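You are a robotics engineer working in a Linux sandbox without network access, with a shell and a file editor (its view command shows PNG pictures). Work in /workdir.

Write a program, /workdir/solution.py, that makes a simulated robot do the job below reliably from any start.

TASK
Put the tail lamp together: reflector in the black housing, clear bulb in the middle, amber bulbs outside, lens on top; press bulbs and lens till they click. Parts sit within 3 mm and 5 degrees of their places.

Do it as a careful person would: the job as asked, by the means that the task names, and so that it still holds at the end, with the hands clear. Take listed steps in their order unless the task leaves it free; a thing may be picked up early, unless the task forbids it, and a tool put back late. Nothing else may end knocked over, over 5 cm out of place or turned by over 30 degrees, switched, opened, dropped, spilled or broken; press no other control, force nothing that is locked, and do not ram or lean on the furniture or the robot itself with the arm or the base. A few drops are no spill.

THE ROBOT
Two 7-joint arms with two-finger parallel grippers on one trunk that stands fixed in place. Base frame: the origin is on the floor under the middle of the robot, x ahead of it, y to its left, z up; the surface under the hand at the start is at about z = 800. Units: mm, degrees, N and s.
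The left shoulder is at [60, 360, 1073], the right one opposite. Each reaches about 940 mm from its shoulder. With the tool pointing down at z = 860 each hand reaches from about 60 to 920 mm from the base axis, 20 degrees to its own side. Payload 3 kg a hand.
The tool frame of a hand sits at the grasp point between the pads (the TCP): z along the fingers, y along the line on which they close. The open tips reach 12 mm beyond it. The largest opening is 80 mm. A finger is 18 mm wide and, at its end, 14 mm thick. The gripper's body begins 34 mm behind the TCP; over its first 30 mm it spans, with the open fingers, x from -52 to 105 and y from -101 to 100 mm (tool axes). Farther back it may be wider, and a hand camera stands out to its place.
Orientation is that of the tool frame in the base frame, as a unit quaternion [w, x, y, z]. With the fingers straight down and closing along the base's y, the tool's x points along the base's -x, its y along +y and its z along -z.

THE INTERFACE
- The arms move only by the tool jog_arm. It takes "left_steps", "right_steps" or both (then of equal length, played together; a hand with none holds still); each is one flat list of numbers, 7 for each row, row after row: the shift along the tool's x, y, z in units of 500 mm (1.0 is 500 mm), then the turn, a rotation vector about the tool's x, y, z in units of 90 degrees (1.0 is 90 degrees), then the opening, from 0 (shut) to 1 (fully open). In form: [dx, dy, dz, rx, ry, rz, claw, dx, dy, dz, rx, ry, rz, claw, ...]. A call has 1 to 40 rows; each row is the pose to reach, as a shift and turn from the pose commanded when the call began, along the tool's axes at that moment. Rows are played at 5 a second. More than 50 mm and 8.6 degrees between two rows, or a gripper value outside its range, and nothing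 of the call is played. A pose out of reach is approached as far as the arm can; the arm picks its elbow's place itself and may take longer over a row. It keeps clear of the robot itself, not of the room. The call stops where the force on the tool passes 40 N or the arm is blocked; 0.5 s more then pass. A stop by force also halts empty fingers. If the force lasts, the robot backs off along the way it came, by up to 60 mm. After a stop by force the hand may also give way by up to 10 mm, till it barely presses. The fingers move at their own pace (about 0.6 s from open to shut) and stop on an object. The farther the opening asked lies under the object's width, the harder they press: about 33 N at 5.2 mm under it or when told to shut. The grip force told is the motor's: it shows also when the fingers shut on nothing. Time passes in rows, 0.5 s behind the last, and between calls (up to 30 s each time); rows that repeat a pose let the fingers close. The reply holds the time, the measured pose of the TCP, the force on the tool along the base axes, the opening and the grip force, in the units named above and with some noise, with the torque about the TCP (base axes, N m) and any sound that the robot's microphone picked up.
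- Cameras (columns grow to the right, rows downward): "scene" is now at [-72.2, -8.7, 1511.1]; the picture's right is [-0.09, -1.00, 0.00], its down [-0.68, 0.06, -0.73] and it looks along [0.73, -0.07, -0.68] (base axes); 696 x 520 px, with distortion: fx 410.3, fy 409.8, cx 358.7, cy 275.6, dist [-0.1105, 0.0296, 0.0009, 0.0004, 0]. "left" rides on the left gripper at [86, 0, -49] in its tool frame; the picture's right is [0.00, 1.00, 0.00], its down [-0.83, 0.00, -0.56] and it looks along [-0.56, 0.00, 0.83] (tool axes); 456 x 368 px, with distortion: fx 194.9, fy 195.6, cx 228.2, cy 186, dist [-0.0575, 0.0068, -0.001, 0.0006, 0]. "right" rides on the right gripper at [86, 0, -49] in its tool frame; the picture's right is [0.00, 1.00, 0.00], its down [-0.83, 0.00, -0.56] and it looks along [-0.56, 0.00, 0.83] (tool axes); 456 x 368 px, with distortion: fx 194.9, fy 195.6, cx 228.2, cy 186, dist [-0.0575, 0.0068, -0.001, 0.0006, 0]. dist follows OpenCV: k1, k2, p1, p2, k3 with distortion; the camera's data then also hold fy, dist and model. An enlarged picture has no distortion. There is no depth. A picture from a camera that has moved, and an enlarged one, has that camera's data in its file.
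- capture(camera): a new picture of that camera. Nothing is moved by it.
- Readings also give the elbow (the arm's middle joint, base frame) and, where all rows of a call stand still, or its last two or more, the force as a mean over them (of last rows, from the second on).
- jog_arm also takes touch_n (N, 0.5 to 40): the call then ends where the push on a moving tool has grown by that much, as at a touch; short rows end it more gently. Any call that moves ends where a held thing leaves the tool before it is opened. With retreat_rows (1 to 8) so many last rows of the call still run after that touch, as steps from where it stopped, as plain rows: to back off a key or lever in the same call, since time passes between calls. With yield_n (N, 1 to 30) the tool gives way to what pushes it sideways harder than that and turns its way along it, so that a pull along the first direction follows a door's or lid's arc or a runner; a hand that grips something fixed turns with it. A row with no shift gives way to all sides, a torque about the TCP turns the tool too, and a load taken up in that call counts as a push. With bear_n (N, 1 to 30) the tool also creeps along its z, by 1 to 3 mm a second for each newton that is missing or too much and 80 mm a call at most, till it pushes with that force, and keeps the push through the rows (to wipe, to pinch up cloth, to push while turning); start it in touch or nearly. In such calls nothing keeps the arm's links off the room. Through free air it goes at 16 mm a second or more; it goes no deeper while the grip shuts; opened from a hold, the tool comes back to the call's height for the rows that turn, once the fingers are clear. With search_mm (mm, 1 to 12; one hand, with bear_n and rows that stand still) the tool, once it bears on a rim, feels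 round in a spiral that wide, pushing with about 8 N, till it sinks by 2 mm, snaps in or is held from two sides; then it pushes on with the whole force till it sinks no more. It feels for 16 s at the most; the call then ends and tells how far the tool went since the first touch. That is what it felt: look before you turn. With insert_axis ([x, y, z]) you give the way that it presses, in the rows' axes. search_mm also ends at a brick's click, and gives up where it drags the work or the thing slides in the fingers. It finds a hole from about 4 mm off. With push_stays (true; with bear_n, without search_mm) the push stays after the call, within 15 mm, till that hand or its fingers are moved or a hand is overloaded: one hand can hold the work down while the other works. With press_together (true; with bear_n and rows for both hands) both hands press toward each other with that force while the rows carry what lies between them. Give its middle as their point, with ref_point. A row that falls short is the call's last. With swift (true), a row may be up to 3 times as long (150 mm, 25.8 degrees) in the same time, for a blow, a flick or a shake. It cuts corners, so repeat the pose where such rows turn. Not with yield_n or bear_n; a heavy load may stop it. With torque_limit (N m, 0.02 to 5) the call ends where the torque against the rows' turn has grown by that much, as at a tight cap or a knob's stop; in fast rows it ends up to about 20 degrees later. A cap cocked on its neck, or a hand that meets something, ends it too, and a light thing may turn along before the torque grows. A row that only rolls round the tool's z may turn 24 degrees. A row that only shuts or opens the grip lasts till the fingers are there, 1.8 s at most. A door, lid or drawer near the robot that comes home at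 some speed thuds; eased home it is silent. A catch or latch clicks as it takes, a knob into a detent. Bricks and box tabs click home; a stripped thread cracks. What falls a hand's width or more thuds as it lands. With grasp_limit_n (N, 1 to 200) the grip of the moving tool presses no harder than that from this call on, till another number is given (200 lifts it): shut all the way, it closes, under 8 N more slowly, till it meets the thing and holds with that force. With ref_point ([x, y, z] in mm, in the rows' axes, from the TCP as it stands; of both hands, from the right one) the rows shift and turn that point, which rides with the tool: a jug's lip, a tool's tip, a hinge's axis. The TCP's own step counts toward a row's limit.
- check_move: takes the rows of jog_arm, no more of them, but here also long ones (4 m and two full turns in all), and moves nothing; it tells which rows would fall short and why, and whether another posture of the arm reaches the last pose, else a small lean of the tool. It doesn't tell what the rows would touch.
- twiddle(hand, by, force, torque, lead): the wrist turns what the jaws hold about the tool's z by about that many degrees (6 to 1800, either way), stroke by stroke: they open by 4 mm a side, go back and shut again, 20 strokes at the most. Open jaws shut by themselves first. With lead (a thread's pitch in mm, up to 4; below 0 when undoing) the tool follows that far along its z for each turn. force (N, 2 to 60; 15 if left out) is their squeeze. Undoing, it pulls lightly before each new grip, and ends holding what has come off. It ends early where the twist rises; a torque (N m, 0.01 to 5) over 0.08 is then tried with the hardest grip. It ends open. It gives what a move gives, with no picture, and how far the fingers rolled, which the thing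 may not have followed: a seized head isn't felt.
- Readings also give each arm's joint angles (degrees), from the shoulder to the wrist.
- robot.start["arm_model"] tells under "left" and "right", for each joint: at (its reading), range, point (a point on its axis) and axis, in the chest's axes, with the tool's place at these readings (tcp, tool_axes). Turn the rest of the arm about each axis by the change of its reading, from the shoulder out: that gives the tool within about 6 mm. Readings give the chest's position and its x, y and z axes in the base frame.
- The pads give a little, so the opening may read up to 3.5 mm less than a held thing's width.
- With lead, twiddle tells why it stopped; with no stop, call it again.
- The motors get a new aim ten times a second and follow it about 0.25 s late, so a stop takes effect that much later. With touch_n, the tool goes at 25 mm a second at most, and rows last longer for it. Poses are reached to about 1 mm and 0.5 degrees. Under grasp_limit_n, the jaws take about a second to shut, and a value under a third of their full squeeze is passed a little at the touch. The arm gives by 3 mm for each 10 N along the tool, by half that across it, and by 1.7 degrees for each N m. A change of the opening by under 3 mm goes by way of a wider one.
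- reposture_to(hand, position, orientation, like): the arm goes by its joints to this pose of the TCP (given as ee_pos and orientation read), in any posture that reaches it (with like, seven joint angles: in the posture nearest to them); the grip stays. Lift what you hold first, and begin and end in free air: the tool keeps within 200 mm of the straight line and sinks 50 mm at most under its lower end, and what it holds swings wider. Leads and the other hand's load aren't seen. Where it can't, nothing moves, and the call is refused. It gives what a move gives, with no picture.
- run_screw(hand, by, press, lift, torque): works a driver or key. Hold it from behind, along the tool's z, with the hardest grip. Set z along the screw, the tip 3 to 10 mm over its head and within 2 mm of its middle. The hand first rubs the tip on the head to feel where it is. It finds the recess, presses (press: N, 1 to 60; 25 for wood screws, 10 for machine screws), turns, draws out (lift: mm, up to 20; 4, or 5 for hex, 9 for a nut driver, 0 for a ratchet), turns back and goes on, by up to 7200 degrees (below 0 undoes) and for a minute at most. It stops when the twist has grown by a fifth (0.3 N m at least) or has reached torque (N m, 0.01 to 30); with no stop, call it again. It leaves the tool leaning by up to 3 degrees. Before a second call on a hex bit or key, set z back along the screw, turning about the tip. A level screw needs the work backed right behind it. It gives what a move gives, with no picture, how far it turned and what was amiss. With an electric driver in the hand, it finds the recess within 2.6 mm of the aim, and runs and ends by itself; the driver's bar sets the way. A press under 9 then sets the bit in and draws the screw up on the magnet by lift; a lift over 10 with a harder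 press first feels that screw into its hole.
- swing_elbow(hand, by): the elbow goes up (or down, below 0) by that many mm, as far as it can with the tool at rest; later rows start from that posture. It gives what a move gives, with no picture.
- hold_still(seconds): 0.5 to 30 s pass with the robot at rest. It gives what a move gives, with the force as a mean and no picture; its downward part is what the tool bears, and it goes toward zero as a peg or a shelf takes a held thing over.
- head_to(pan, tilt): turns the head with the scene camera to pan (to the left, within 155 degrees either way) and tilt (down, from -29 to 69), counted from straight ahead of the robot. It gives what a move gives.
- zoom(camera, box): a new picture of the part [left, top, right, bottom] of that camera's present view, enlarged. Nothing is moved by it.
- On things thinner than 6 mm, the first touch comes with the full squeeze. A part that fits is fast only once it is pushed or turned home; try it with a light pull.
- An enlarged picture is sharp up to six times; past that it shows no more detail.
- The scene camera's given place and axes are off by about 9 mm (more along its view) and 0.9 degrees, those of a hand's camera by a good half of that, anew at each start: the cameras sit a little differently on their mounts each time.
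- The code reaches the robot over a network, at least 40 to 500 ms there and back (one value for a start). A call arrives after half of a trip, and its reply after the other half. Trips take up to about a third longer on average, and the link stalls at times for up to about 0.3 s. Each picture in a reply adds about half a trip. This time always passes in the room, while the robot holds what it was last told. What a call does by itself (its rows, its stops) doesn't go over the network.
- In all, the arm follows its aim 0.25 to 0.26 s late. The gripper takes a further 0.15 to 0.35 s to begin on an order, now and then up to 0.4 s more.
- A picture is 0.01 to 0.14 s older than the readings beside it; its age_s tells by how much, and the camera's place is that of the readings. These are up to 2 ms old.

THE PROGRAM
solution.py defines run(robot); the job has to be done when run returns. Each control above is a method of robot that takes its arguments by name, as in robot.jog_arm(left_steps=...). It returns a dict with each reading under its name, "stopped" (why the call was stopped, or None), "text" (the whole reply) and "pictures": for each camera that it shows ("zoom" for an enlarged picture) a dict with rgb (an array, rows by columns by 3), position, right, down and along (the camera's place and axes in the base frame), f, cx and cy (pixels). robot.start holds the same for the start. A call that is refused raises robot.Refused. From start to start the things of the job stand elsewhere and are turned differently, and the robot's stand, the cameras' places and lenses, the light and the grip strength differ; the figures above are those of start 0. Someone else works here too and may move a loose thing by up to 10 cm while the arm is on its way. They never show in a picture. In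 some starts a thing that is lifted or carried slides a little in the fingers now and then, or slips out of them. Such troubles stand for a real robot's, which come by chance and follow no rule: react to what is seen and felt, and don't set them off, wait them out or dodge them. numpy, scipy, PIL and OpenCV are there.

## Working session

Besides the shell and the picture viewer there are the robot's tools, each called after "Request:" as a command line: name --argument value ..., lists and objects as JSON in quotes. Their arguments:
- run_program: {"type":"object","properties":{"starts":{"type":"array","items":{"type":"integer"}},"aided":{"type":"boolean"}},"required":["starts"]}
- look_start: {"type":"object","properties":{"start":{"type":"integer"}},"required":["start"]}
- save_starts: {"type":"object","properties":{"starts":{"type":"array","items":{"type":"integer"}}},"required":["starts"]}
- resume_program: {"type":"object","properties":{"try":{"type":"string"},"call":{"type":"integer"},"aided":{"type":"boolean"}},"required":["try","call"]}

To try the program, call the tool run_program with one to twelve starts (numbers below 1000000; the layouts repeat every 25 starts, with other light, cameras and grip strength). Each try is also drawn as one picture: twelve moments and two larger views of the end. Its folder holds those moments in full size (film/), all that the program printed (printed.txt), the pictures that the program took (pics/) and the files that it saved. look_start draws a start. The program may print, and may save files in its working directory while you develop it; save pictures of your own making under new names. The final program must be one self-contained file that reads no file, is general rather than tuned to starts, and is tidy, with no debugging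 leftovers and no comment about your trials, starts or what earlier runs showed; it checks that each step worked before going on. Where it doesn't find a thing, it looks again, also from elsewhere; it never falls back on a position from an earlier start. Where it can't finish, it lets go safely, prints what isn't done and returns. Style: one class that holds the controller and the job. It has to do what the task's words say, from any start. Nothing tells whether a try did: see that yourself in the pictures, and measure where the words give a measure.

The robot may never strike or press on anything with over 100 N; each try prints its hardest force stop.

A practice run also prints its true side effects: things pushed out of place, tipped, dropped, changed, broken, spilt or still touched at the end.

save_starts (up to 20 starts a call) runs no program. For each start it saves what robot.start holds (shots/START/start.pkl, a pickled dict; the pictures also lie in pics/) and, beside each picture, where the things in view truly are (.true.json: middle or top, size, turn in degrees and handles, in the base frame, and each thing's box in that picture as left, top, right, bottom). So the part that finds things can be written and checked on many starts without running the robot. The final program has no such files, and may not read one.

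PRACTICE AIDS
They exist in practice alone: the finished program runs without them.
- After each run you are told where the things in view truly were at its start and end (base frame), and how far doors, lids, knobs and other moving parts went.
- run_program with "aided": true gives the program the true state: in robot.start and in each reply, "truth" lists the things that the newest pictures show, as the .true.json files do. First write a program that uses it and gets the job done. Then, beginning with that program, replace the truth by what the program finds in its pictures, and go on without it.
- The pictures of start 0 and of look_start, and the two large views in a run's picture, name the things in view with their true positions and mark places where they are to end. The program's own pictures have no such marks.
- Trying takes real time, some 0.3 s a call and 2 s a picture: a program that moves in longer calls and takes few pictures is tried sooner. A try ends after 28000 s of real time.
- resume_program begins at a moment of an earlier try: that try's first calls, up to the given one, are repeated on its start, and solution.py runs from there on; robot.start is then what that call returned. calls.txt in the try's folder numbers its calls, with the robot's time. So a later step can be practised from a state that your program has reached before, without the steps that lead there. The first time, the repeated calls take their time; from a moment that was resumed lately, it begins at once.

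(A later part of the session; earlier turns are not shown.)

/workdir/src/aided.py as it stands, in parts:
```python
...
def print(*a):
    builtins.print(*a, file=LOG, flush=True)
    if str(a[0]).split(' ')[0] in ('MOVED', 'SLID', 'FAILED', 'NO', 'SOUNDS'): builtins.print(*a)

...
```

```bash
cd /workdir && ls && cat src/aided.py && cat cal.py && cat views.py mont.py
```

```text
base.py
cal.py
mont.py
pics
reach.py
runs
shots
solution.py
src
start0
sum.py
views.py
import pickle
import cv2
import numpy as np
from scipy.optimize import least_squares
from scipy.spatial.transform import Rotation

HANDS = ("left", "right")
SIDE = {"left": 1, "right": -1}
UP = np.array([0.0, 0.0, 1.0])

def spin(deg): return Rotation.from_euler("z", deg, degrees=True).as_matrix()
def tool_axes(yaw, pitch): return Rotation.from_euler("yz", [180 - pitch, yaw], degrees=True).as_matrix()
def wrap(a, period=180): return (a + period / 2) % period - period / 2

class Failed(Exception): pass
import builtins
LOG = open('log.txt', 'w')
def print(*a):
    builtins.print(*a, file=LOG, flush=True)
    if str(a[0]).split(' ')[0] in ('MOVED', 'SLID', 'FAILED', 'NO', 'SOUNDS'): builtins.print(*a)

class Job:
    def __init__(self, robot):
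        self.robot = robot; self.now = robot.start; self.table = 800.0
        self.aim = {}; self.claw = {}; self.sounds = []; self.mount = {}; self.n = 0; self.busy = None
        self.truth = {}
        self.note(robot.start)
        for h in HANDS:
            self.claw[h] = min(1.0, self.now[h + "_opening"] / 80)
            self.aim[h] = dict(yaw=0.0); self.resync(h)
        self.shoulder = {h: np.array(robot.start["chest position"]) + robot.start["arm_model"][h]["point"][0] for h in HANDS}

    def note(self, rep):
        T = [t for t in rep.get('truth', []) if any(k in t['name'] for k in ('lamp', 'bulb'))]
        for n in {t['name'] for t in T}:
            new = [t for t in T if t['name'] == n]
            if n == 'amber bulb' and len(new) == 1 and n in self.truth:
                old = self.truth[n]
                new = new + [max(old, key=lambda t: np.linalg.norm(np.subtract(t['centre'], new[0]['centre'])))]
            self.truth[n] = new

    def pose(self, h):
        w, x, y, z = self.now[h + "_orientation"]
        return np.array(self.now[h + "_ee_pos"], float), Rotation.from_quat([x, y, z, w]).as_matrix()

    def resync(self, h):
        p, R = self.pose(h)
        yaw = np.degrees(np.arctan2(-R[0, 1], R[1, 1])); old = self.aim[h]["yaw"]
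        yaw = old + wrap(yaw - old, 360)
        pitch = np.degrees(np.arctan2(R[:, 2] @ spin(yaw)[:, 0], -R[2, 2]))
        self.aim[h] = dict(p=p, R=R, yaw=yaw, pitch=pitch)

    def jog(self, h, rows, **opt):
        self.now = self.robot.jog_arm(**{h + "_steps": [float(v) for r in rows for v in r]}, **opt)
        L = self.now
        if L.get("heard"): self.sounds.append(L["heard"])
        short = any("out of reach" in k for k in L)
        print(f"{L['time_s']:.1f} {h[0]}", opt or '', L[h+'_ee_pos'], 'F', L[h+'_wrist_force'], 'op', L[h+'_opening'], L[h+'_finger_force'], 'q4,7', L[h+'_joint angles'][3], L[h+'_joint angles'][6], (L['stopped'] or '')[:110], L.get('heard', ''), [v for k, v in L.items() if 'out of reach' in k] or '')
        return not L["stopped"] and not short

    def move(self, h, p=None, yaw=None, pitch=None, step=40.0, **opt):
        a = self.aim[h]
        start = np.r_[a["p"], a["yaw"], a["pitch"]]
        goal = np.r_[a["p"] if p is None else p, a["yaw"] if yaw is None else yaw, a["pitch"] if pitch is None else pitch]
        d = goal - start
        n = int(np.ceil(max(1, np.linalg.norm(d[:3]) / step, np.hypot(d[3], d[4]) / 7.5)))
        for first in range(0, n, 22):
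            a = self.aim[h]; rows = []
            for i in range(first + 1, min(n, first + 22) + 1):
                q = start + d * i / n; R = tool_axes(q[3], q[4])
                rows.append([*(a["R"].T @ (q[:3] - a["p"]) / 500), *(Rotation.from_matrix(a["R"].T @ R).as_rotvec(degrees=True) / 90), self.claw[h]])
            ok = self.jog(h, rows + rows[-1:], **opt)
            self.aim[h] = dict(p=q[:3], R=R, yaw=q[3], pitch=q[4])
            if not ok:
                if "touch_n" in opt and abs(d[3:]).max() < 1:
                    u = d[:3] / max(np.linalg.norm(d[:3]), 1e-6)
                    self.aim[h]["p"] = start[:3] + u * ((self.pose(h)[0] - start[:3]) @ u)
                else:
                    self.aim[h]["yaw"] = (a["yaw"] + q[3]) / 2; self.resync(h)
                return False
        return True

    def settle(self, h, p, yaw=None, pitch=None, **opt):
        if not self.move(h, p, yaw, pitch, **opt): return False
        for _ in range(3):
            err = p - self.pose(h)[0]
            if np.linalg.norm(err[:2]) < 0.45 and abs(err[2]) < 0.8: break
            self.aim[h]["p"] = self.aim[h]["p"] - 0.6 * err
            if not self.move(h, p, **opt): return False
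        return True

    def jaws(self, h, width, **opt):
        self.claw[h] = min(1.0, width / 80)
        self.jog(h, [[0] * 6 + [self.claw[h]]], **opt)
        return self.now[h + "_opening"]

    def travel(self, h, p, yaw, pitch, height):
        a = self.aim[h]
        if a["p"][2] < height - 1: self.move(h, np.r_[a["p"][:2], height])
        ok = self.move(h, np.r_[p[:2], max(height, p[2])], yaw, pitch)
        return ok and (p[2] >= height or self.move(h, p))

    def park(self, h):
        self.travel(h, np.array([380, 400 * SIDE[h], 1090.0]), 0, 0, 930)

    def use(self, h, spot):
        if self.busy not in (None, h): self.park(self.busy)
        self.busy = h
        if h not in self.mount: self.calibrate(h, spot)

    def stretch(self, h, p, yaw, pitch):
        z = tool_axes(yaw, pitch)[:, 2]; v = self.shoulder[h] - (p - 207 * z)
        azimuth = np.degrees(np.arctan2(*(p - 207 * z - self.shoulder[h])[1::-1]))
        if not -200 < SIDE[h] * (yaw - azimuth) < 110: return 1e3
        return np.hypot(np.sqrt(v @ v - (v @ z) ** 2) - 88, v @ z)

    def picture(self, h, point, radius, tag):
        if h == 'scene':
            P = self.scene; c, R = P['position'], np.column_stack([P['right'], P['down'], P['along']])
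        else:
            P = self.robot.start['pictures'][h]
            p, T = self.pose(h); c = p + T @ [86, 0, -49]; R = T @ np.array([[0, 1, 0], [-.827, 0, -.562], [-.562, 0, .827]]).T
        q = (point - c) @ R; H, W = P['rgb'].shape[:2]
        u = P['f'] * q[:2] / q[2] + [P['cx'], P['cy']]
        k = np.clip(P['f'] * radius / q[2] / (H / 2), 1 / 5, 1)
        half = np.array([W, H]) * k / 2; u = np.clip(u, half, [W, H] - half)
        rep = self.robot.zoom(camera=h, box=[int(v) for v in np.r_[u - half, u + half]])
        self.note(rep); self.n += 1
        view = dict(rep['pictures']['zoom'], camera=h)
        pickle.dump(dict(view=view, truth=rep.get('truth'), tag=tag, hand=h, tool=self.pose(h) if h != 'scene' else None, aim=self.aim.get(h), opening=self.now.get(h + '_opening'), held=getattr(self, 'held', None)), open(f'v{self.n:02d}_{tag}.pkl', 'wb'))
        return view

    def look_from(self, h, point, yaw, pitch, dist):
        R = tool_axes(yaw, pitch)
        return self.travel(h, point - R @ (np.array([86, 0, -49]) + dist * np.array([-.562, 0, .827])), yaw, pitch, 900)

    def calibrate(self, h, spot):
        s = self.shoulder[h]; v = spot[:2] - s[:2]; az = np.degrees(np.arctan2(v[1], v[0]))
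        c = np.r_[s[:2] + v * min(1, 700 / np.linalg.norm(v)), self.table]
        for turn, pitch, dist in ((0, 10, 240), (55, -10, 220), (110, 0, 230), (175, -30, 210)):
            self.look_from(h, c, az - SIDE[h] * turn, pitch, dist)
            self.picture(h, c, 140, 'cal')
        self.mount[h] = np.zeros(6)

    def true(self, name, near=None):
        T = self.truth[name]
        t = T[0] if near is None else min(T, key=lambda t: np.linalg.norm(np.array(t['centre'][:2]) - near[:2]))
        print('   T', name, t['centre'], t['yaw'], t['tilt'], t['foot_top_z'])
        if t['tilt'] > 25: raise Failed('tipped ' + name)
        return np.array([*t['centre'][:2], t['centre'][2] - t['size'][2] / 2]), t['yaw']

    def plan(self, src, syaw, dst, dyaw, height, box):
        best = []
        for h in HANDS:
            for off in ((0,) if box else range(-40, 41, 5)):
                for pitch in ((0, 10, -10, -20) if box else (-15, -20, -25, -30, -35)):
                    if box: y0s = [syaw + 180 * k for k in range(-2, 3)]; y1s = [dyaw + 180 * k for k in range(-2, 3)]
                    else: y0s = [wrap(syaw + 90) + off - 180 * SIDE[h]]; y1s = [y0s[0] + wrap(dyaw - syaw)]
                    for y0 in y0s:
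                        for y1 in y1s:
                            s = max(self.stretch(h, p + UP * z, y, pitch) for p, y in ((src, y0), (dst, y1)) for z in (height, height + 60))
                            cost = 2 * max(0, s - 680) + abs(pitch) + 0.2 * abs(off) + 0.05 * abs(y1 - y0) + 8 * (h != self.busy) + box * 0.05 * abs(y1 + 90 * SIDE[h])
                            best.append((cost, s, h, y0, y1, pitch))
        print('plan', min(best))
        return min(best)[2:]

    def transfer(self, name, near, offset):
        box = 'bulb' not in name
        width = {'lamp reflector': 49, 'tail lamp lens': 58}.get(name, 20)
        seat = {'lamp reflector': 11.5, 'tail lamp lens': 24}.get(name, 12.3)
        entry = {'lamp reflector': 24, 'tail lamp lens': 34}.get(name, 17)
        def target():
            c, y = self.true('tail lamp housing'); y = wrap(y - 90) + 90
            return c + spin(y) @ [offset, 0, 0], y
        src, syaw = self.true(name, near); dst, dyaw = target()
        h, y0, y1, pitch = self.plan(src, syaw, dst, dyaw, 30, box)
        self.use(h, src); self.held = None
        self.jaws(h, width + (16 if box else 10))
        for rise in (70, 30, 0, 0, 0):
            R = tool_axes(y0, pitch)
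            if box: tcp = src + UP * 26
            else: tcp = src + UP * (23 + 9 * abs(np.sin(np.radians(pitch)))) - 12 * R[:, 2]
            if rise == 70: self.travel(h, tcp + UP * rise, y0, pitch, 900)
            elif rise: self.move(h, tcp + UP * rise, y0, pitch)
            else: self.settle(h, tcp, y0, pitch, step=10, touch_n=5)
            self.picture(h, src + UP * 20, 110 if box else (75 if rise else 40), f'{name.split()[-1] if box else name[:5]}_at{rise}')
            new, nyaw = self.true(name, src)
            if np.linalg.norm(new - src) > 4:
                print('MOVED', name, rise, src, new); self.move(h, self.aim[h]['p'] * [1, 1, 0] + UP * 910)
                return self.transfer(name, new, offset)
            y0 += wrap(nyaw - syaw); src, syaw = new, nyaw
            if not rise: break
        self.jaws(h, 0, grasp_limit_n=20 if box else 15)
        p = self.pose(h)[0]
        rel = spin(-y0) @ (src - p); rel[1] = 0; twist = 0 if box else wrap(syaw - y0)
        self.held = dict(rel=rel, lean=pitch, twist=twist)
        tag = name.split()[-1] if box else name[:5]
        self.picture(h, src + UP * 20, 110 if box else 30, f'{tag}_grip')
        high = self.table + 64 - rel[2]
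        def inhand(t):
            q = self.pose(h)[0]; y = self.aim[h]['yaw']
            self.picture(h, q + spin(y) @ rel + UP * 20, 110 if box else 30, f'{tag}_{t}')
            c, yy = self.true(name, q); d = spin(-y) @ (c - q) - rel
            print('   INHAND', tag, t, d.round(1), round(wrap(yy - y - twist), 1), self.now[h + '_opening'])
            if self.now[h + '_opening'] < width - 5: raise Failed('lost ' + name)
            return d, wrap(yy - y - twist)
        self.move(h, np.r_[p[:2], high], step=15)
        inhand('lift')
        for k in range(3):
            y1 = y1 + wrap(dyaw - twist - y1)
            over = np.r_[(dst - spin(y1) @ rel)[:2], high]
            aside = spin(y1)[:, 1] * -np.sign(spin(y1)[0, 1]) * 85 if box else spin(y1)[:, 0] * 15
            self.move(h, over + aside + UP * (20 if box else 0), y1, pitch, step=25)
            self.picture(h, dst + UP * 20, 110 if box else 80, f'housing_with_{tag}')
            old = dst; dst, dyaw = target()
            if np.linalg.norm(old - dst) < 5: break
            print('MOVED housing', old, dst)
        y1 = y1 + wrap(dyaw - twist - y1)
        self.move(h, np.r_[(dst - spin(y1) @ rel)[:2], high], y1, step=25)
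        d, t = inhand('over')
        if np.linalg.norm(d) > 1.8 or abs(t) > 2.5: rel = rel + d; twist += t; print('SLID', d, t)
        y1 = y1 + wrap(dyaw - twist - y1)
        base = np.r_[dst[:2], self.table] - spin(y1) @ rel
        self.settle(h, base + UP * (entry + 3), y1, step=10, touch_n=4)
        self.picture(h, dst + UP * 30, 110 if box else 50, f'{tag}_entry')
        self.true(name, dst); self.true('tail lamp housing')
        self.move(h, base + UP * seat, step=1.5, touch_n=4)
        depth = self.pose(h)[0][2] - base[2]
        print('   depth', round(depth, 1), 'seat', seat)
        if depth > seat + 2.5:
            self.picture(h, dst + UP * 30, 110 if box else 50, f'{tag}_blocked'); self.true(name, dst); self.true('tail lamp housing')
            raise Failed('blocked ' + name)
        if 'lens' in name: self.press(h)
        self.jaws(h, width + (16 if box else 8))
        self.held = None
        self.move(h, self.aim[h]['p'] + UP * (60 if box else 25), step=15)
        self.picture(h, dst + UP * 30, 110 if box else 50, f'{tag}_placed')
        self.true(name, dst)
        if not box:
            dst, dyaw = target()
            self.jaws(h, 0)
            z = tool_axes(y1, pitch)[:, 2]
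            touch = dst + UP * 40 - 22 * z
            self.settle(h, touch + UP * 5)
            self.move(h, touch - UP * 4, step=1.5, touch_n=3)
            print('   touch', (self.pose(h)[0] - touch).round(1))
            self.press(h)
            self.move(h, self.aim[h]['p'] + UP * 50, step=15)
            self.picture(h, dst + UP * 30, 80, f'{tag}_pressed'); self.true(name, dst)

    def press(self, h):
        n = len(self.sounds)
        for _ in range(8):
            self.move(h, self.aim[h]['p'] - UP * 1.5, step=0.75)
            if len(self.sounds) > n or self.now[h + '_wrist_force'][2] > 22: break
        if len(self.sounds) == n: print('NO SNAP')

    def run(self):
        for h in HANDS: self.park(h)
        self.robot.head_to(pan=-6, tilt=42)
        self.scene = self.robot.capture(camera='scene')['pictures']['scene']
        self.picture('scene', np.array([680, -90, 800.]), 300, 'scene')
        c = self.true('tail lamp housing')[0]
        self.use('right', c)
        self.transfer('lamp reflector', None, 0)
        self.transfer('clear bulb', None, 0)
        A = sorted([np.array(t['centre']) for t in self.truth['amber bulb']], key=lambda p: p[1])
        self.transfer('amber bulb', A[0], -50)
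        self.transfer('amber bulb', A[1], 50)
        self.transfer('tail lamp lens', None, 0)
        self.park(self.busy)
        print('SOUNDS', self.sounds)

def run(robot):
    j = Job(robot)
    try: j.run()
    except Failed as e:
        print('FAILED', e, j.sounds)
        j.jaws(j.busy, 80); j.park(j.busy); j.picture('scene', np.array([680, -90, 800.]), 300, 'end')
        print({k: [(t['centre'], t['yaw'], t['tilt']) for t in v] for k, v in j.truth.items()})
import numpy as np, cv2, pickle, time
from scipy.spatial.transform import Rotation as Rot
from scipy.optimize import least_squares
def load(f):
    r=pickle.load(open(f,'rb')); return list(r['pictures'].values())[0]
def cam(pic, m):
    R=np.column_stack([pic['right'],pic['down'],pic['along']])
    u,_,vt=np.linalg.svd(R); R=u@vt
    return pic['position']+R@m[:3], R@Rot.from_rotvec(np.radians(m[3:6])).as_matrix()
def K(pic,m): 
    k=1+(m[6]/100 if len(m)>6 else 0)
    return np.array([[pic['f']*k,0,pic['cx']],[0,pic.get('fy',pic['f'])*k,pic['cy']],[0,0,1]])
def project(pic,m,X):
    p,R=cam(pic,m); q=(np.asarray(X,float)-p)@R
    z=np.maximum(q[...,2],1e-3); x=q[...,0]/z; y=q[...,1]/z
    if 'dist' in pic:
        k1,k2,p1,p2,k3=pic['dist']; r=np.minimum(x*x+y*y,4); g=1+r*(k1+r*(k2+r*k3))
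        x,y=x*g+2*p1*x*y+p2*(r+2*x*x), y*g+p1*(r+2*y*y)+2*p2*x*y
    k=K(pic,m)
    return np.stack([k[0,0]*x+k[0,2],k[1,1]*y+k[1,2]],-1)
def rays(pic,m,uv):
    p,R=cam(pic,m)
    n=cv2.undistortPointsIter(np.asarray(uv,float).reshape(-1,1,2),K(pic,m),pic.get('dist',np.zeros(5)),None,None,(3,20,1e-6)).reshape(-1,2)
    return p,np.c_[n,np.ones(len(n))]@R.T
def onplane(pic,m,uv,z):
    p,d=rays(pic,m,uv); return p+d*((z-p[2])/d[:,2])[:,None]
def rect(pic,m,c,z,half,res,yaw=0):
    hx,hy=(half,half) if np.isscalar(half) else half
    gx,gy=np.meshgrid(np.arange(-hx,hx+1e-6,res),np.arange(-hy,hy+1e-6,res))
    co,si=np.cos(np.radians(yaw)),np.sin(np.radians(yaw))
    X=np.stack([c[0]+co*gx-si*gy,c[1]+si*gx+co*gy,gx*0+z],-1)
    uv=project(pic,m,X).astype(np.float32)
    h,w=pic['rgb'].shape[:2]
    ok=(uv[...,0]>1)&(uv[...,0]<w-2)&(uv[...,1]>1)&(uv[...,1]<h-2)
    return cv2.remap(pic['rgb'],uv[...,0],uv[...,1],cv2.INTER_CUBIC),ok,X
def calibrate(pics,c,free=(0,1,2,3,4,5),res=1.0,half=170,verbose=True,zfix=None):
    m=np.zeros(7); z=800.
    for it,reach in enumerate([16,4,3]):
        ims=[]
        for p in pics:
            im,ok,X=rect(p,m,c,z,half,res)
            g=np.log(cv2.cvtColor(im,cv2.COLOR_RGB2GRAY).astype(np.float32)+20)
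            g=cv2.GaussianBlur(g,(0,0),0.8)-cv2.GaussianBlur(g,(0,0),4)
            ims.append((np.clip(g,-.08,.08),ok))
        M=[]; w=12; s=int(reach/res)
        for i in range(len(pics)):
            for j in range(i+1,len(pics)):
                A,B=[],[]
                for y in range(w+s,X.shape[0]-w-s,20):
                    for x in range(w+s,X.shape[1]-w-s,20):
                        if not(ims[i][1][y-w:y+w+1,x-w:x+w+1].all() and ims[j][1][y-w:y+w+1,x-w:x+w+1].all()): continue
                        cc=cv2.matchTemplate(ims[j][0][y-w-s:y+w+s+1,x-w-s:x+w+s+1],ims[i][0][y-w:y+w+1,x-w:x+w+1],cv2.TM_CCOEFF_NORMED)
                        _,v,_,(a,b)=cv2.minMaxLoc(cc)
                        if v<0.55 or a in(0,2*s) or b in(0,2*s): continue
                        da=.5*(cc[b,a-1]-cc[b,a+1])/(cc[b,a-1]-2*v+cc[b,a+1]); db=.5*(cc[b-1,a]-cc[b+1,a])/(cc[b-1,a]-2*v+cc[b+1,a])
                        A.append(X[y,x]); B.append(X[y,x]+[(a+da-s)*res,(b+db-s)*res,0])
                if A: M.append((i,j,project(pics[i],m,np.array(A)),project(pics[j],m,np.array(B))))
        def unpack(v):
            mm=np.zeros(7); mm[list(free)]=v[:-1]; return mm,(zfix or v[-1])
        def f(v):
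            mm,zz=unpack(v)
            return np.concatenate([(onplane(pics[i],mm,a,zz)-onplane(pics[j],mm,b,zz))[:,:2].ravel() for i,j,a,b in M])
        v=np.r_[m[list(free)],z]
        for sc in ([2,.5] if it==0 else [.2]):
            r=least_squares(f,v,loss='cauchy',f_scale=sc); v=r.x
        m,z=unpack(v)
        if verbose: print(it,len(r.fun)//2,np.median(abs(r.fun)).round(3),m.round(2),round(z,2))
    return m,z
if __name__=='__main__':
    d='runs/005_start0/'
    for names in (['c0','c1','c2','c3','c4','c5'],['h0','h1','h2','h3','h4','h5'],['h0','h2','h4'],['r0','r1','r2'],['l0','l1','l2'],['b0','b1','b2']):
        pics=[load(d+n+'.pkl') for n in names]
        c={'c':(746,-118),'h':(746,-118),'r':(610,-29),'l':(612,-200),'b':(812,66)}[names[0][0]]
        for free in ((0,1,2,3,4,5),(0,1,2,3,4,5,6)):
            t=time.time(); m,z=calibrate(pics,c,free,verbose=names[0]=='c0' or len(names)==6); print(names,m.round(2),round(z,2),round(time.time()-t,1))
import pickle,glob,sys,cv2
from mont import mont
def show(run,pats,cols=6,size=(304,248)):
    ims=[]
    for f in sorted(glob.glob(run+'/v*.pkl')):
        if pats and not any(p in f.split('/')[-1] for p in pats): continue
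        d=pickle.load(open(f,'rb')); im=cv2.resize(d['view']['rgb'][...,::-1].copy(),size,interpolation=cv2.INTER_AREA)
        cv2.putText(im,f.split('/')[-1][1:-4],(3,14),0,.45,(0,255,255),1); ims.append(im)
    mont(ims,cols,size=size)
if __name__=='__main__': show(sys.argv[1],sys.argv[2:])
import cv2,numpy as np,sys
def mont(fs,cols=4,out='/tmp/a.png',size=(456,368)):
    ims=[cv2.resize(cv2.imread(f) if isinstance(f,str) else f,size,interpolation=cv2.INTER_AREA) for f in fs]
    while len(ims)%cols: ims.append(ims[0]*0)
    cv2.imwrite(out,np.vstack([np.hstack(ims[i:i+cols]) for i in range(0,len(ims),cols)]))
if __name__=='__main__':
    mont([sys.argv[1]+'/'+n+'.png' for n in sys.argv[3:]],int(sys.argv[2]))
```

```bash
cd /workdir && ls runs && ls runs/014_start100 && cat runs/014_start100/log.txt | head -80
```

```text
002_start1
004_start0
005_start0
006_start0
007_start0
008_start0
009_start0
010_start0
011_start0
012_start0
013_start9
014_start100
014_start101
014_start102
014_start103
014_start104
014_start105
014_start106
014_start107
014_start108
014_start110
014_start111
014_start112
calls.txt
film
film.png
log.txt
pics
printed.txt
solution.py
v01_scene.pkl
v02_cal.pkl
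v03_cal.pkl
v04_cal.pkl
v05_cal.pkl
v06_reflector_at70.pkl
v07_reflector_at30.pkl
v08_reflector_at0.pkl
v09_reflector_grip.pkl
v10_reflector_lift.pkl
v11_housing_with_reflector.pkl
v12_reflector_over.pkl
v13_reflector_entry.pkl
v14_reflector_placed.pkl
v15_clear_at70.pkl
v16_clear_at30.pkl
v17_clear_at0.pkl
v18_clear_grip.pkl
v19_clear_lift.pkl
v20_housing_with_clear.pkl
v21_clear_over.pkl
v22_clear_entry.pkl
v23_clear_placed.pkl
v24_clear_pressed.pkl
v25_amber_at70.pkl
v26_amber_at30.pkl
v27_amber_at0.pkl
v28_amber_grip.pkl
v29_amber_lift.pkl
v30_housing_with_amber.pkl
v31_amber_over.pkl
v32_amber_entry.pkl
v33_amber_placed.pkl
v34_amber_pressed.pkl
v35_cal.pkl
v36_cal.pkl
v37_cal.pkl
v38_cal.pkl
v39_amber_at70.pkl
v40_amber_at30.pkl
v41_amber_at0.pkl
v42_amber_grip.pkl
v43_amber_lift.pkl
v44_housing_with_amber.pkl
v45_amber_over.pkl
v46_amber_entry.pkl
v47_amber_placed.pkl
v48_amber_pressed.pkl
v49_lens_at70.pkl
v50_lens_at30.pkl
v51_lens_at0.pkl
v52_lens_grip.pkl
v53_lens_lift.pkl
v54_housing_with_lens.pkl
v55_lens_over.pkl
v56_lens_entry.pkl
v57_lens_placed.pkl
2.6 l  [379.3, 398.2, 1089.6] F [-0.1, -0.4, 0.3] op 80.2 0.0 q4,7 154.3 -2.7   
4.7 r  [376.7, -399.9, 1089.8] F [0.0, 0.4, 0.0] op 79.9 0.0 q4,7 154.5 -3.6   
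   T tail lamp housing [746.0, -118.0, 812.0] -94.0 0 [800.0, 824.0]
8.9 r  [650.9, -150.4, 938.0] F [0.2, -1.2, 0.4] op 79.9 0.0 q4,7 117.6 2.7   
11.5 r  [716.3, -139.4, 938.1] F [0.3, 0.4, 0.2] op 79.9 0.1 q4,7 84.2 -45.6   
14.0 r  [747.5, -160.9, 941.4] F [0.4, 0.5, 0.3] op 79.9 0.1 q4,7 83.7 -104.2   
16.9 r  [686.8, -134.9, 922.9] F [0.2, -0.3, 0.1] op 79.9 0.1 q4,7 117.8 -134.7   
   T lamp reflector [610.0, -29.0, 813.0] -155.0 0 [800.0, 826.0]
   T tail lamp housing [746.0, -118.0, 812.0] -94.0 0 [800.0, 824.0]
plan (3.2500000000000004, np.float64(640.3964375041735), 'right', 25.0, 86.0, 0)
18.3 r  [686.9, -135.0, 922.9] F [0.3, 0.0, 0.7] op 64.9 0.0 q4,7 117.8 -134.7   
23.5 r  [614.0, -33.6, 900.8] F [0.5, 0.0, 1.3] op 64.9 0.1 q4,7 104.3 2.2   
24.5 r  [610.5, -29.8, 899.9] F [0.6, 0.2, 0.1] op 64.9 0.1 q4,7 106.1 9.6   
25.5 r  [610.3, -29.9, 895.3] F [0.2, 0.8, 0.0] op 64.9 0.0 q4,7 106.1 9.6   
   T lamp reflector [610.0, -29.0, 813.0] -155.0 0 [800.0, 826.0]
26.6 r  [610.5, -32.0, 857.0] F [-0.1, -0.2, -0.3] op 64.9 0.1 q4,7 106.6 9.9   
   T lamp reflector [610.0, -29.0, 813.0] -155.0 0 [800.0, 826.0]
28.7 r {'touch_n': 5} [610.3, -29.7, 825.6] F [0.5, -0.2, -0.2] op 64.9 0.0 q4,7 105.9 10.5   
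29.9 r {'touch_n': 5} [610.4, -29.7, 825.8] F [0.5, -0.3, -0.1] op 64.9 0.0 q4,7 105.9 10.5   
31.0 r {'touch_n': 5} [610.7, -28.7, 826.7] F [0.5, 0.0, 0.1] op 64.9 0.0 q4,7 105.8 10.6   
32.0 r {'touch_n': 5} [609.6, -28.6, 825.8] F [0.1, 1.0, 0.6] op 64.9 0.1 q4,7 106.0 10.7   
   T lamp reflector [610.0, -29.0, 813.0] -155.0 0 [800.0, 826.0]
33.9 r {'grasp_limit_n': 20} [609.6, -28.6, 825.8] F [0.0, 0.0, -0.3] op 48.3 18.4 q4,7 106.0 10.7   
35.8 r  [607.4, -29.5, 888.8] F [-0.1, -0.7, -0.3] op 48.3 18.8 q4,7 106.8 9.9   
   T lamp reflector [607.0, -29.0, 876.0] -155.0 0 [863.0, 889.0]
   INHAND reflector lift [-0.3  0.6  0. ] 0.0 48.3
38.6 r  [661.4, -110.9, 909.2] F [0.0, 0.7, -1.0] op 48.3 18.4 q4,7 103.6 -56.0   
   T tail lamp housing [746.0, -118.0, 812.0] -94.0 0 [800.0, 824.0]
40.3 r  [743.6, -115.9, 889.9] F [-0.6, 0.2, -0.9] op 48.3 18.5 q4,7 81.8 -59.2   
   T lamp reflector [744.0, -116.0, 877.0] -94.0 0 [864.0, 891.0]
   INHAND reflector over [-0.3 -0.4 -0.1] 0.0 48.3
42.7 r {'touch_n': 4} [744.6, -118.0, 852.6] F [-1.2, 0.2, -1.2] op 48.3 18.7 q4,7 81.9 -59.0   
43.7 r {'touch_n': 4} [745.3, -118.4, 852.9] F [-0.2, 0.7, -0.3] op 48.3 18.4 q4,7 81.6 -59.1   
44.7 r {'touch_n': 4} [745.6, -117.3, 852.7] F [0.1, 0.5, -1.0] op 48.3 17.9 q4,7 81.4 -59.0   
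45.7 r {'touch_n': 4} [745.6, -117.3, 852.7] F [-0.4, 0.4, -0.7] op 48.3 18.9 q4,7 81.4 -59.0   
   T lamp reflector [745.0, -117.0, 840.0] -94.0 0 [827.0, 853.0]
   T tail lamp housing [746.0, -118.0, 812.0] -94.0 0 [800.0, 824.0]
48.8 r {'touch_n': 4} [746.2, -118.0, 837.4] F [-0.8, -0.4, 1.0] op 48.3 18.6 q4,7 81.1 -59.0   
   depth 11.6 seat 11.5
50.0 r  [746.3, -118.0, 837.5] F [-0.4, 0.3, -0.4] op 65.6 0.1 q4,7 81.0 -59.0   
51.6 r  [746.6, -118.1, 898.2] F [0.6, -0.8, 0.6] op 65.6 0.0 q4,7 80.8 -59.6   
   T lamp reflector [746.0, -118.0, 821.0] -94.0 0 [808.0, 834.0]
   T clear bulb [813.0, 22.0, 830.0] -88.0 0 [810.0, 851.0]
   T tail lamp housing [747.0, -118.0, 812.0] -94.0 0 [800.0, 824.0]
plan (30.3, np.float64(678.9180511118936), 'right', 182.0, 176.0, -30)
53.9 r  [746.7, -118.0, 898.1] F [-0.6, 1.3, 0.1] op 30.5 0.0 q4,7 80.8 -59.6   
54.9 r  [746.6, -118.0, 901.8] F [0.0, -0.5, -0.1] op 30.5 0.3 q4,7 80.8 -59.7   
58.5 r  [806.3, 20.2, 919.1] F [-0.3, 0.0, 0.5] op 30.5 0.1 q4,7 68.5 -127.3   
   T clear bulb [813.0, 22.0, 830.0] -88.0 0 [810.0, 851.0]
59.7 r  [806.3, 21.2, 877.7] F [0.8, -0.7, -0.6] op 30.5 0.1 q4,7 67.2 -125.4   
   T clear bulb [813.0, 22.0, 830.0] -88.0 0 [810.0, 851.0]
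61.9 r {'touch_n': 5} [807.4, 21.6, 846.8] F [-0.5, 0.4, -0.2] op 30.5 0.2 q4,7 65.3 -124.4   
   T clear bulb [813.0, 22.0, 830.0] -88.0 0 [810.0, 851.0]
63.4 r {'grasp_limit_n': 15} [807.4, 21.6, 846.9] F [0.1, 0.0, -0.3] op 19.1 14.5 q4,7 65.3 -124.4   
65.1 r  [806.7, 19.8, 902.2] F [-0.2, -0.6, -0.4] op 19.1 15.1 q4,7 68.0 -126.6   
   T clear bulb [813.0, 20.0, 886.0] -88.0 0 [865.0, 906.0]
   INHAND clear lift [-0.7  0.   0.7] 0.0 19.1
67.4 r  [726.1, -117.7, 903.5] F [-0.6, 0.9, -0.8] op 19.1 15.1 q4,7 106.2 -112.8   
   T tail lamp housing [747.0, -118.0, 812.0] -94.0 0 [800.0, 824.0]
68.6 r  [742.2, -118.6, 903.7] F [-0.9, 0.6, 0.0] op 19.1 14.9 q4,7 102.9 -114.7   
   T clear bulb [749.0, -119.0, 887.0] -94.0 0 [867.0, 908.0]
   INHAND clear over [-1.2 -0.1  0.2] 0.0 19.1
71.3 r {'touch_n': 4} [742.1, -116.0, 859.4] F [-0.7, -0.3, -0.2] op 19.1 15.0 q4,7 100.9 -109.8   
72.3 r {'touch_n': 4} [742.0, -118.2, 858.3] F [0.8, 1.7, -0.6] op 19.1 15.0 q4,7 101.1 -109.7   
73.3 r {'touch_n': 4} [741.6, -118.3, 856.8] F [0.2, 0.2, -0.9] op 19.1 15.5 q4,7 101.2 -109.5   
74.3 r {'touch_n': 4} [740.4, -118.1, 856.7] F [-0.3, 0.2, -0.1] op 19.1 14.8 q4,7 101.4 -109.3   
   T clear bulb [747.0, -119.0, 840.0] -94.0 0 [820.0, 861.0]
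   T tail lamp housing [747.0, -118.0, 812.0] -94.0 0 [800.0, 824.0]
76.6 r {'touch_n': 4} [740.8, -117.2, 848.9] F [-0.3, -0.4, 0.9] op 19.1 15.1 q4,7 100.7 -108.5 stopped in row 7 (right hand): the force on the tool changed by as much as was asked; the commanded pose now l  
   depth 11.5 seat 12.3
77.8 r  [740.8, -117.2, 848.9] F [-0.2, -0.3, 0.1] op 28.2 0.1 q4,7 100.8 -108.5   
79.0 r  [739.3, -116.7, 873.3] F [0.6, 0.7, -0.4] op 28.2 0.0 q4,7 102.3 -110.9   
   T clear bulb [747.0, -118.0, 830.0] -94.0 0 [809.0, 850.0]
   T tail lamp housing [747.0, -118.0, 812.0] -94.0 0 [800.0, 824.0]
80.9 r  [739.3, -116.6, 873.3] F [0.0, -0.3, -0.5] op 0.0 24.4 q4,7 102.3 -110.9   
81.9 r  [734.1, -116.1, 864.2] F [-0.5, 0.0, -0.3] op 0.0 24.3 q4,7 102.9 -109.0   
82.9 r  [735.0, -117.5, 863.9] F [0.2, 0.5, -1.1] op 0.0 24.1 q4,7 102.8 -109.2   
83.9 r  [736.0, -116.6, 864.0] F [0.3, 0.6, 0.3] op 0.0 24.5 q4,7 102.5 -109.3   
84.9 r  [736.1, -117.4, 864.0] F [-0.2, -0.2, -0.2] op 0.0 24.5 q4,7 102.6 -109.3   
86.6 r {'touch_n': 3} [736.5, -117.3, 860.2] F [-0.3, 0.1, 0.0] op 0.0 23.8 q4,7 102.3 -109.0 stopped in row 5 (right hand): the force on the tool changed by as much as was asked; the commanded pose now l snap 
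```

```bash
cd /workdir && python views.py runs/014_start100 && python -c "
import cv2; im=cv2.imread('/tmp/a.png'); print(im.shape); h=im.shape[0]; cv2.imwrite('/tmp/a1.png', im[:248*5]); cv2.imwrite('/tmp/a2.png', im[248*5:])"
```

```text
(2480, 1824, 3)
```

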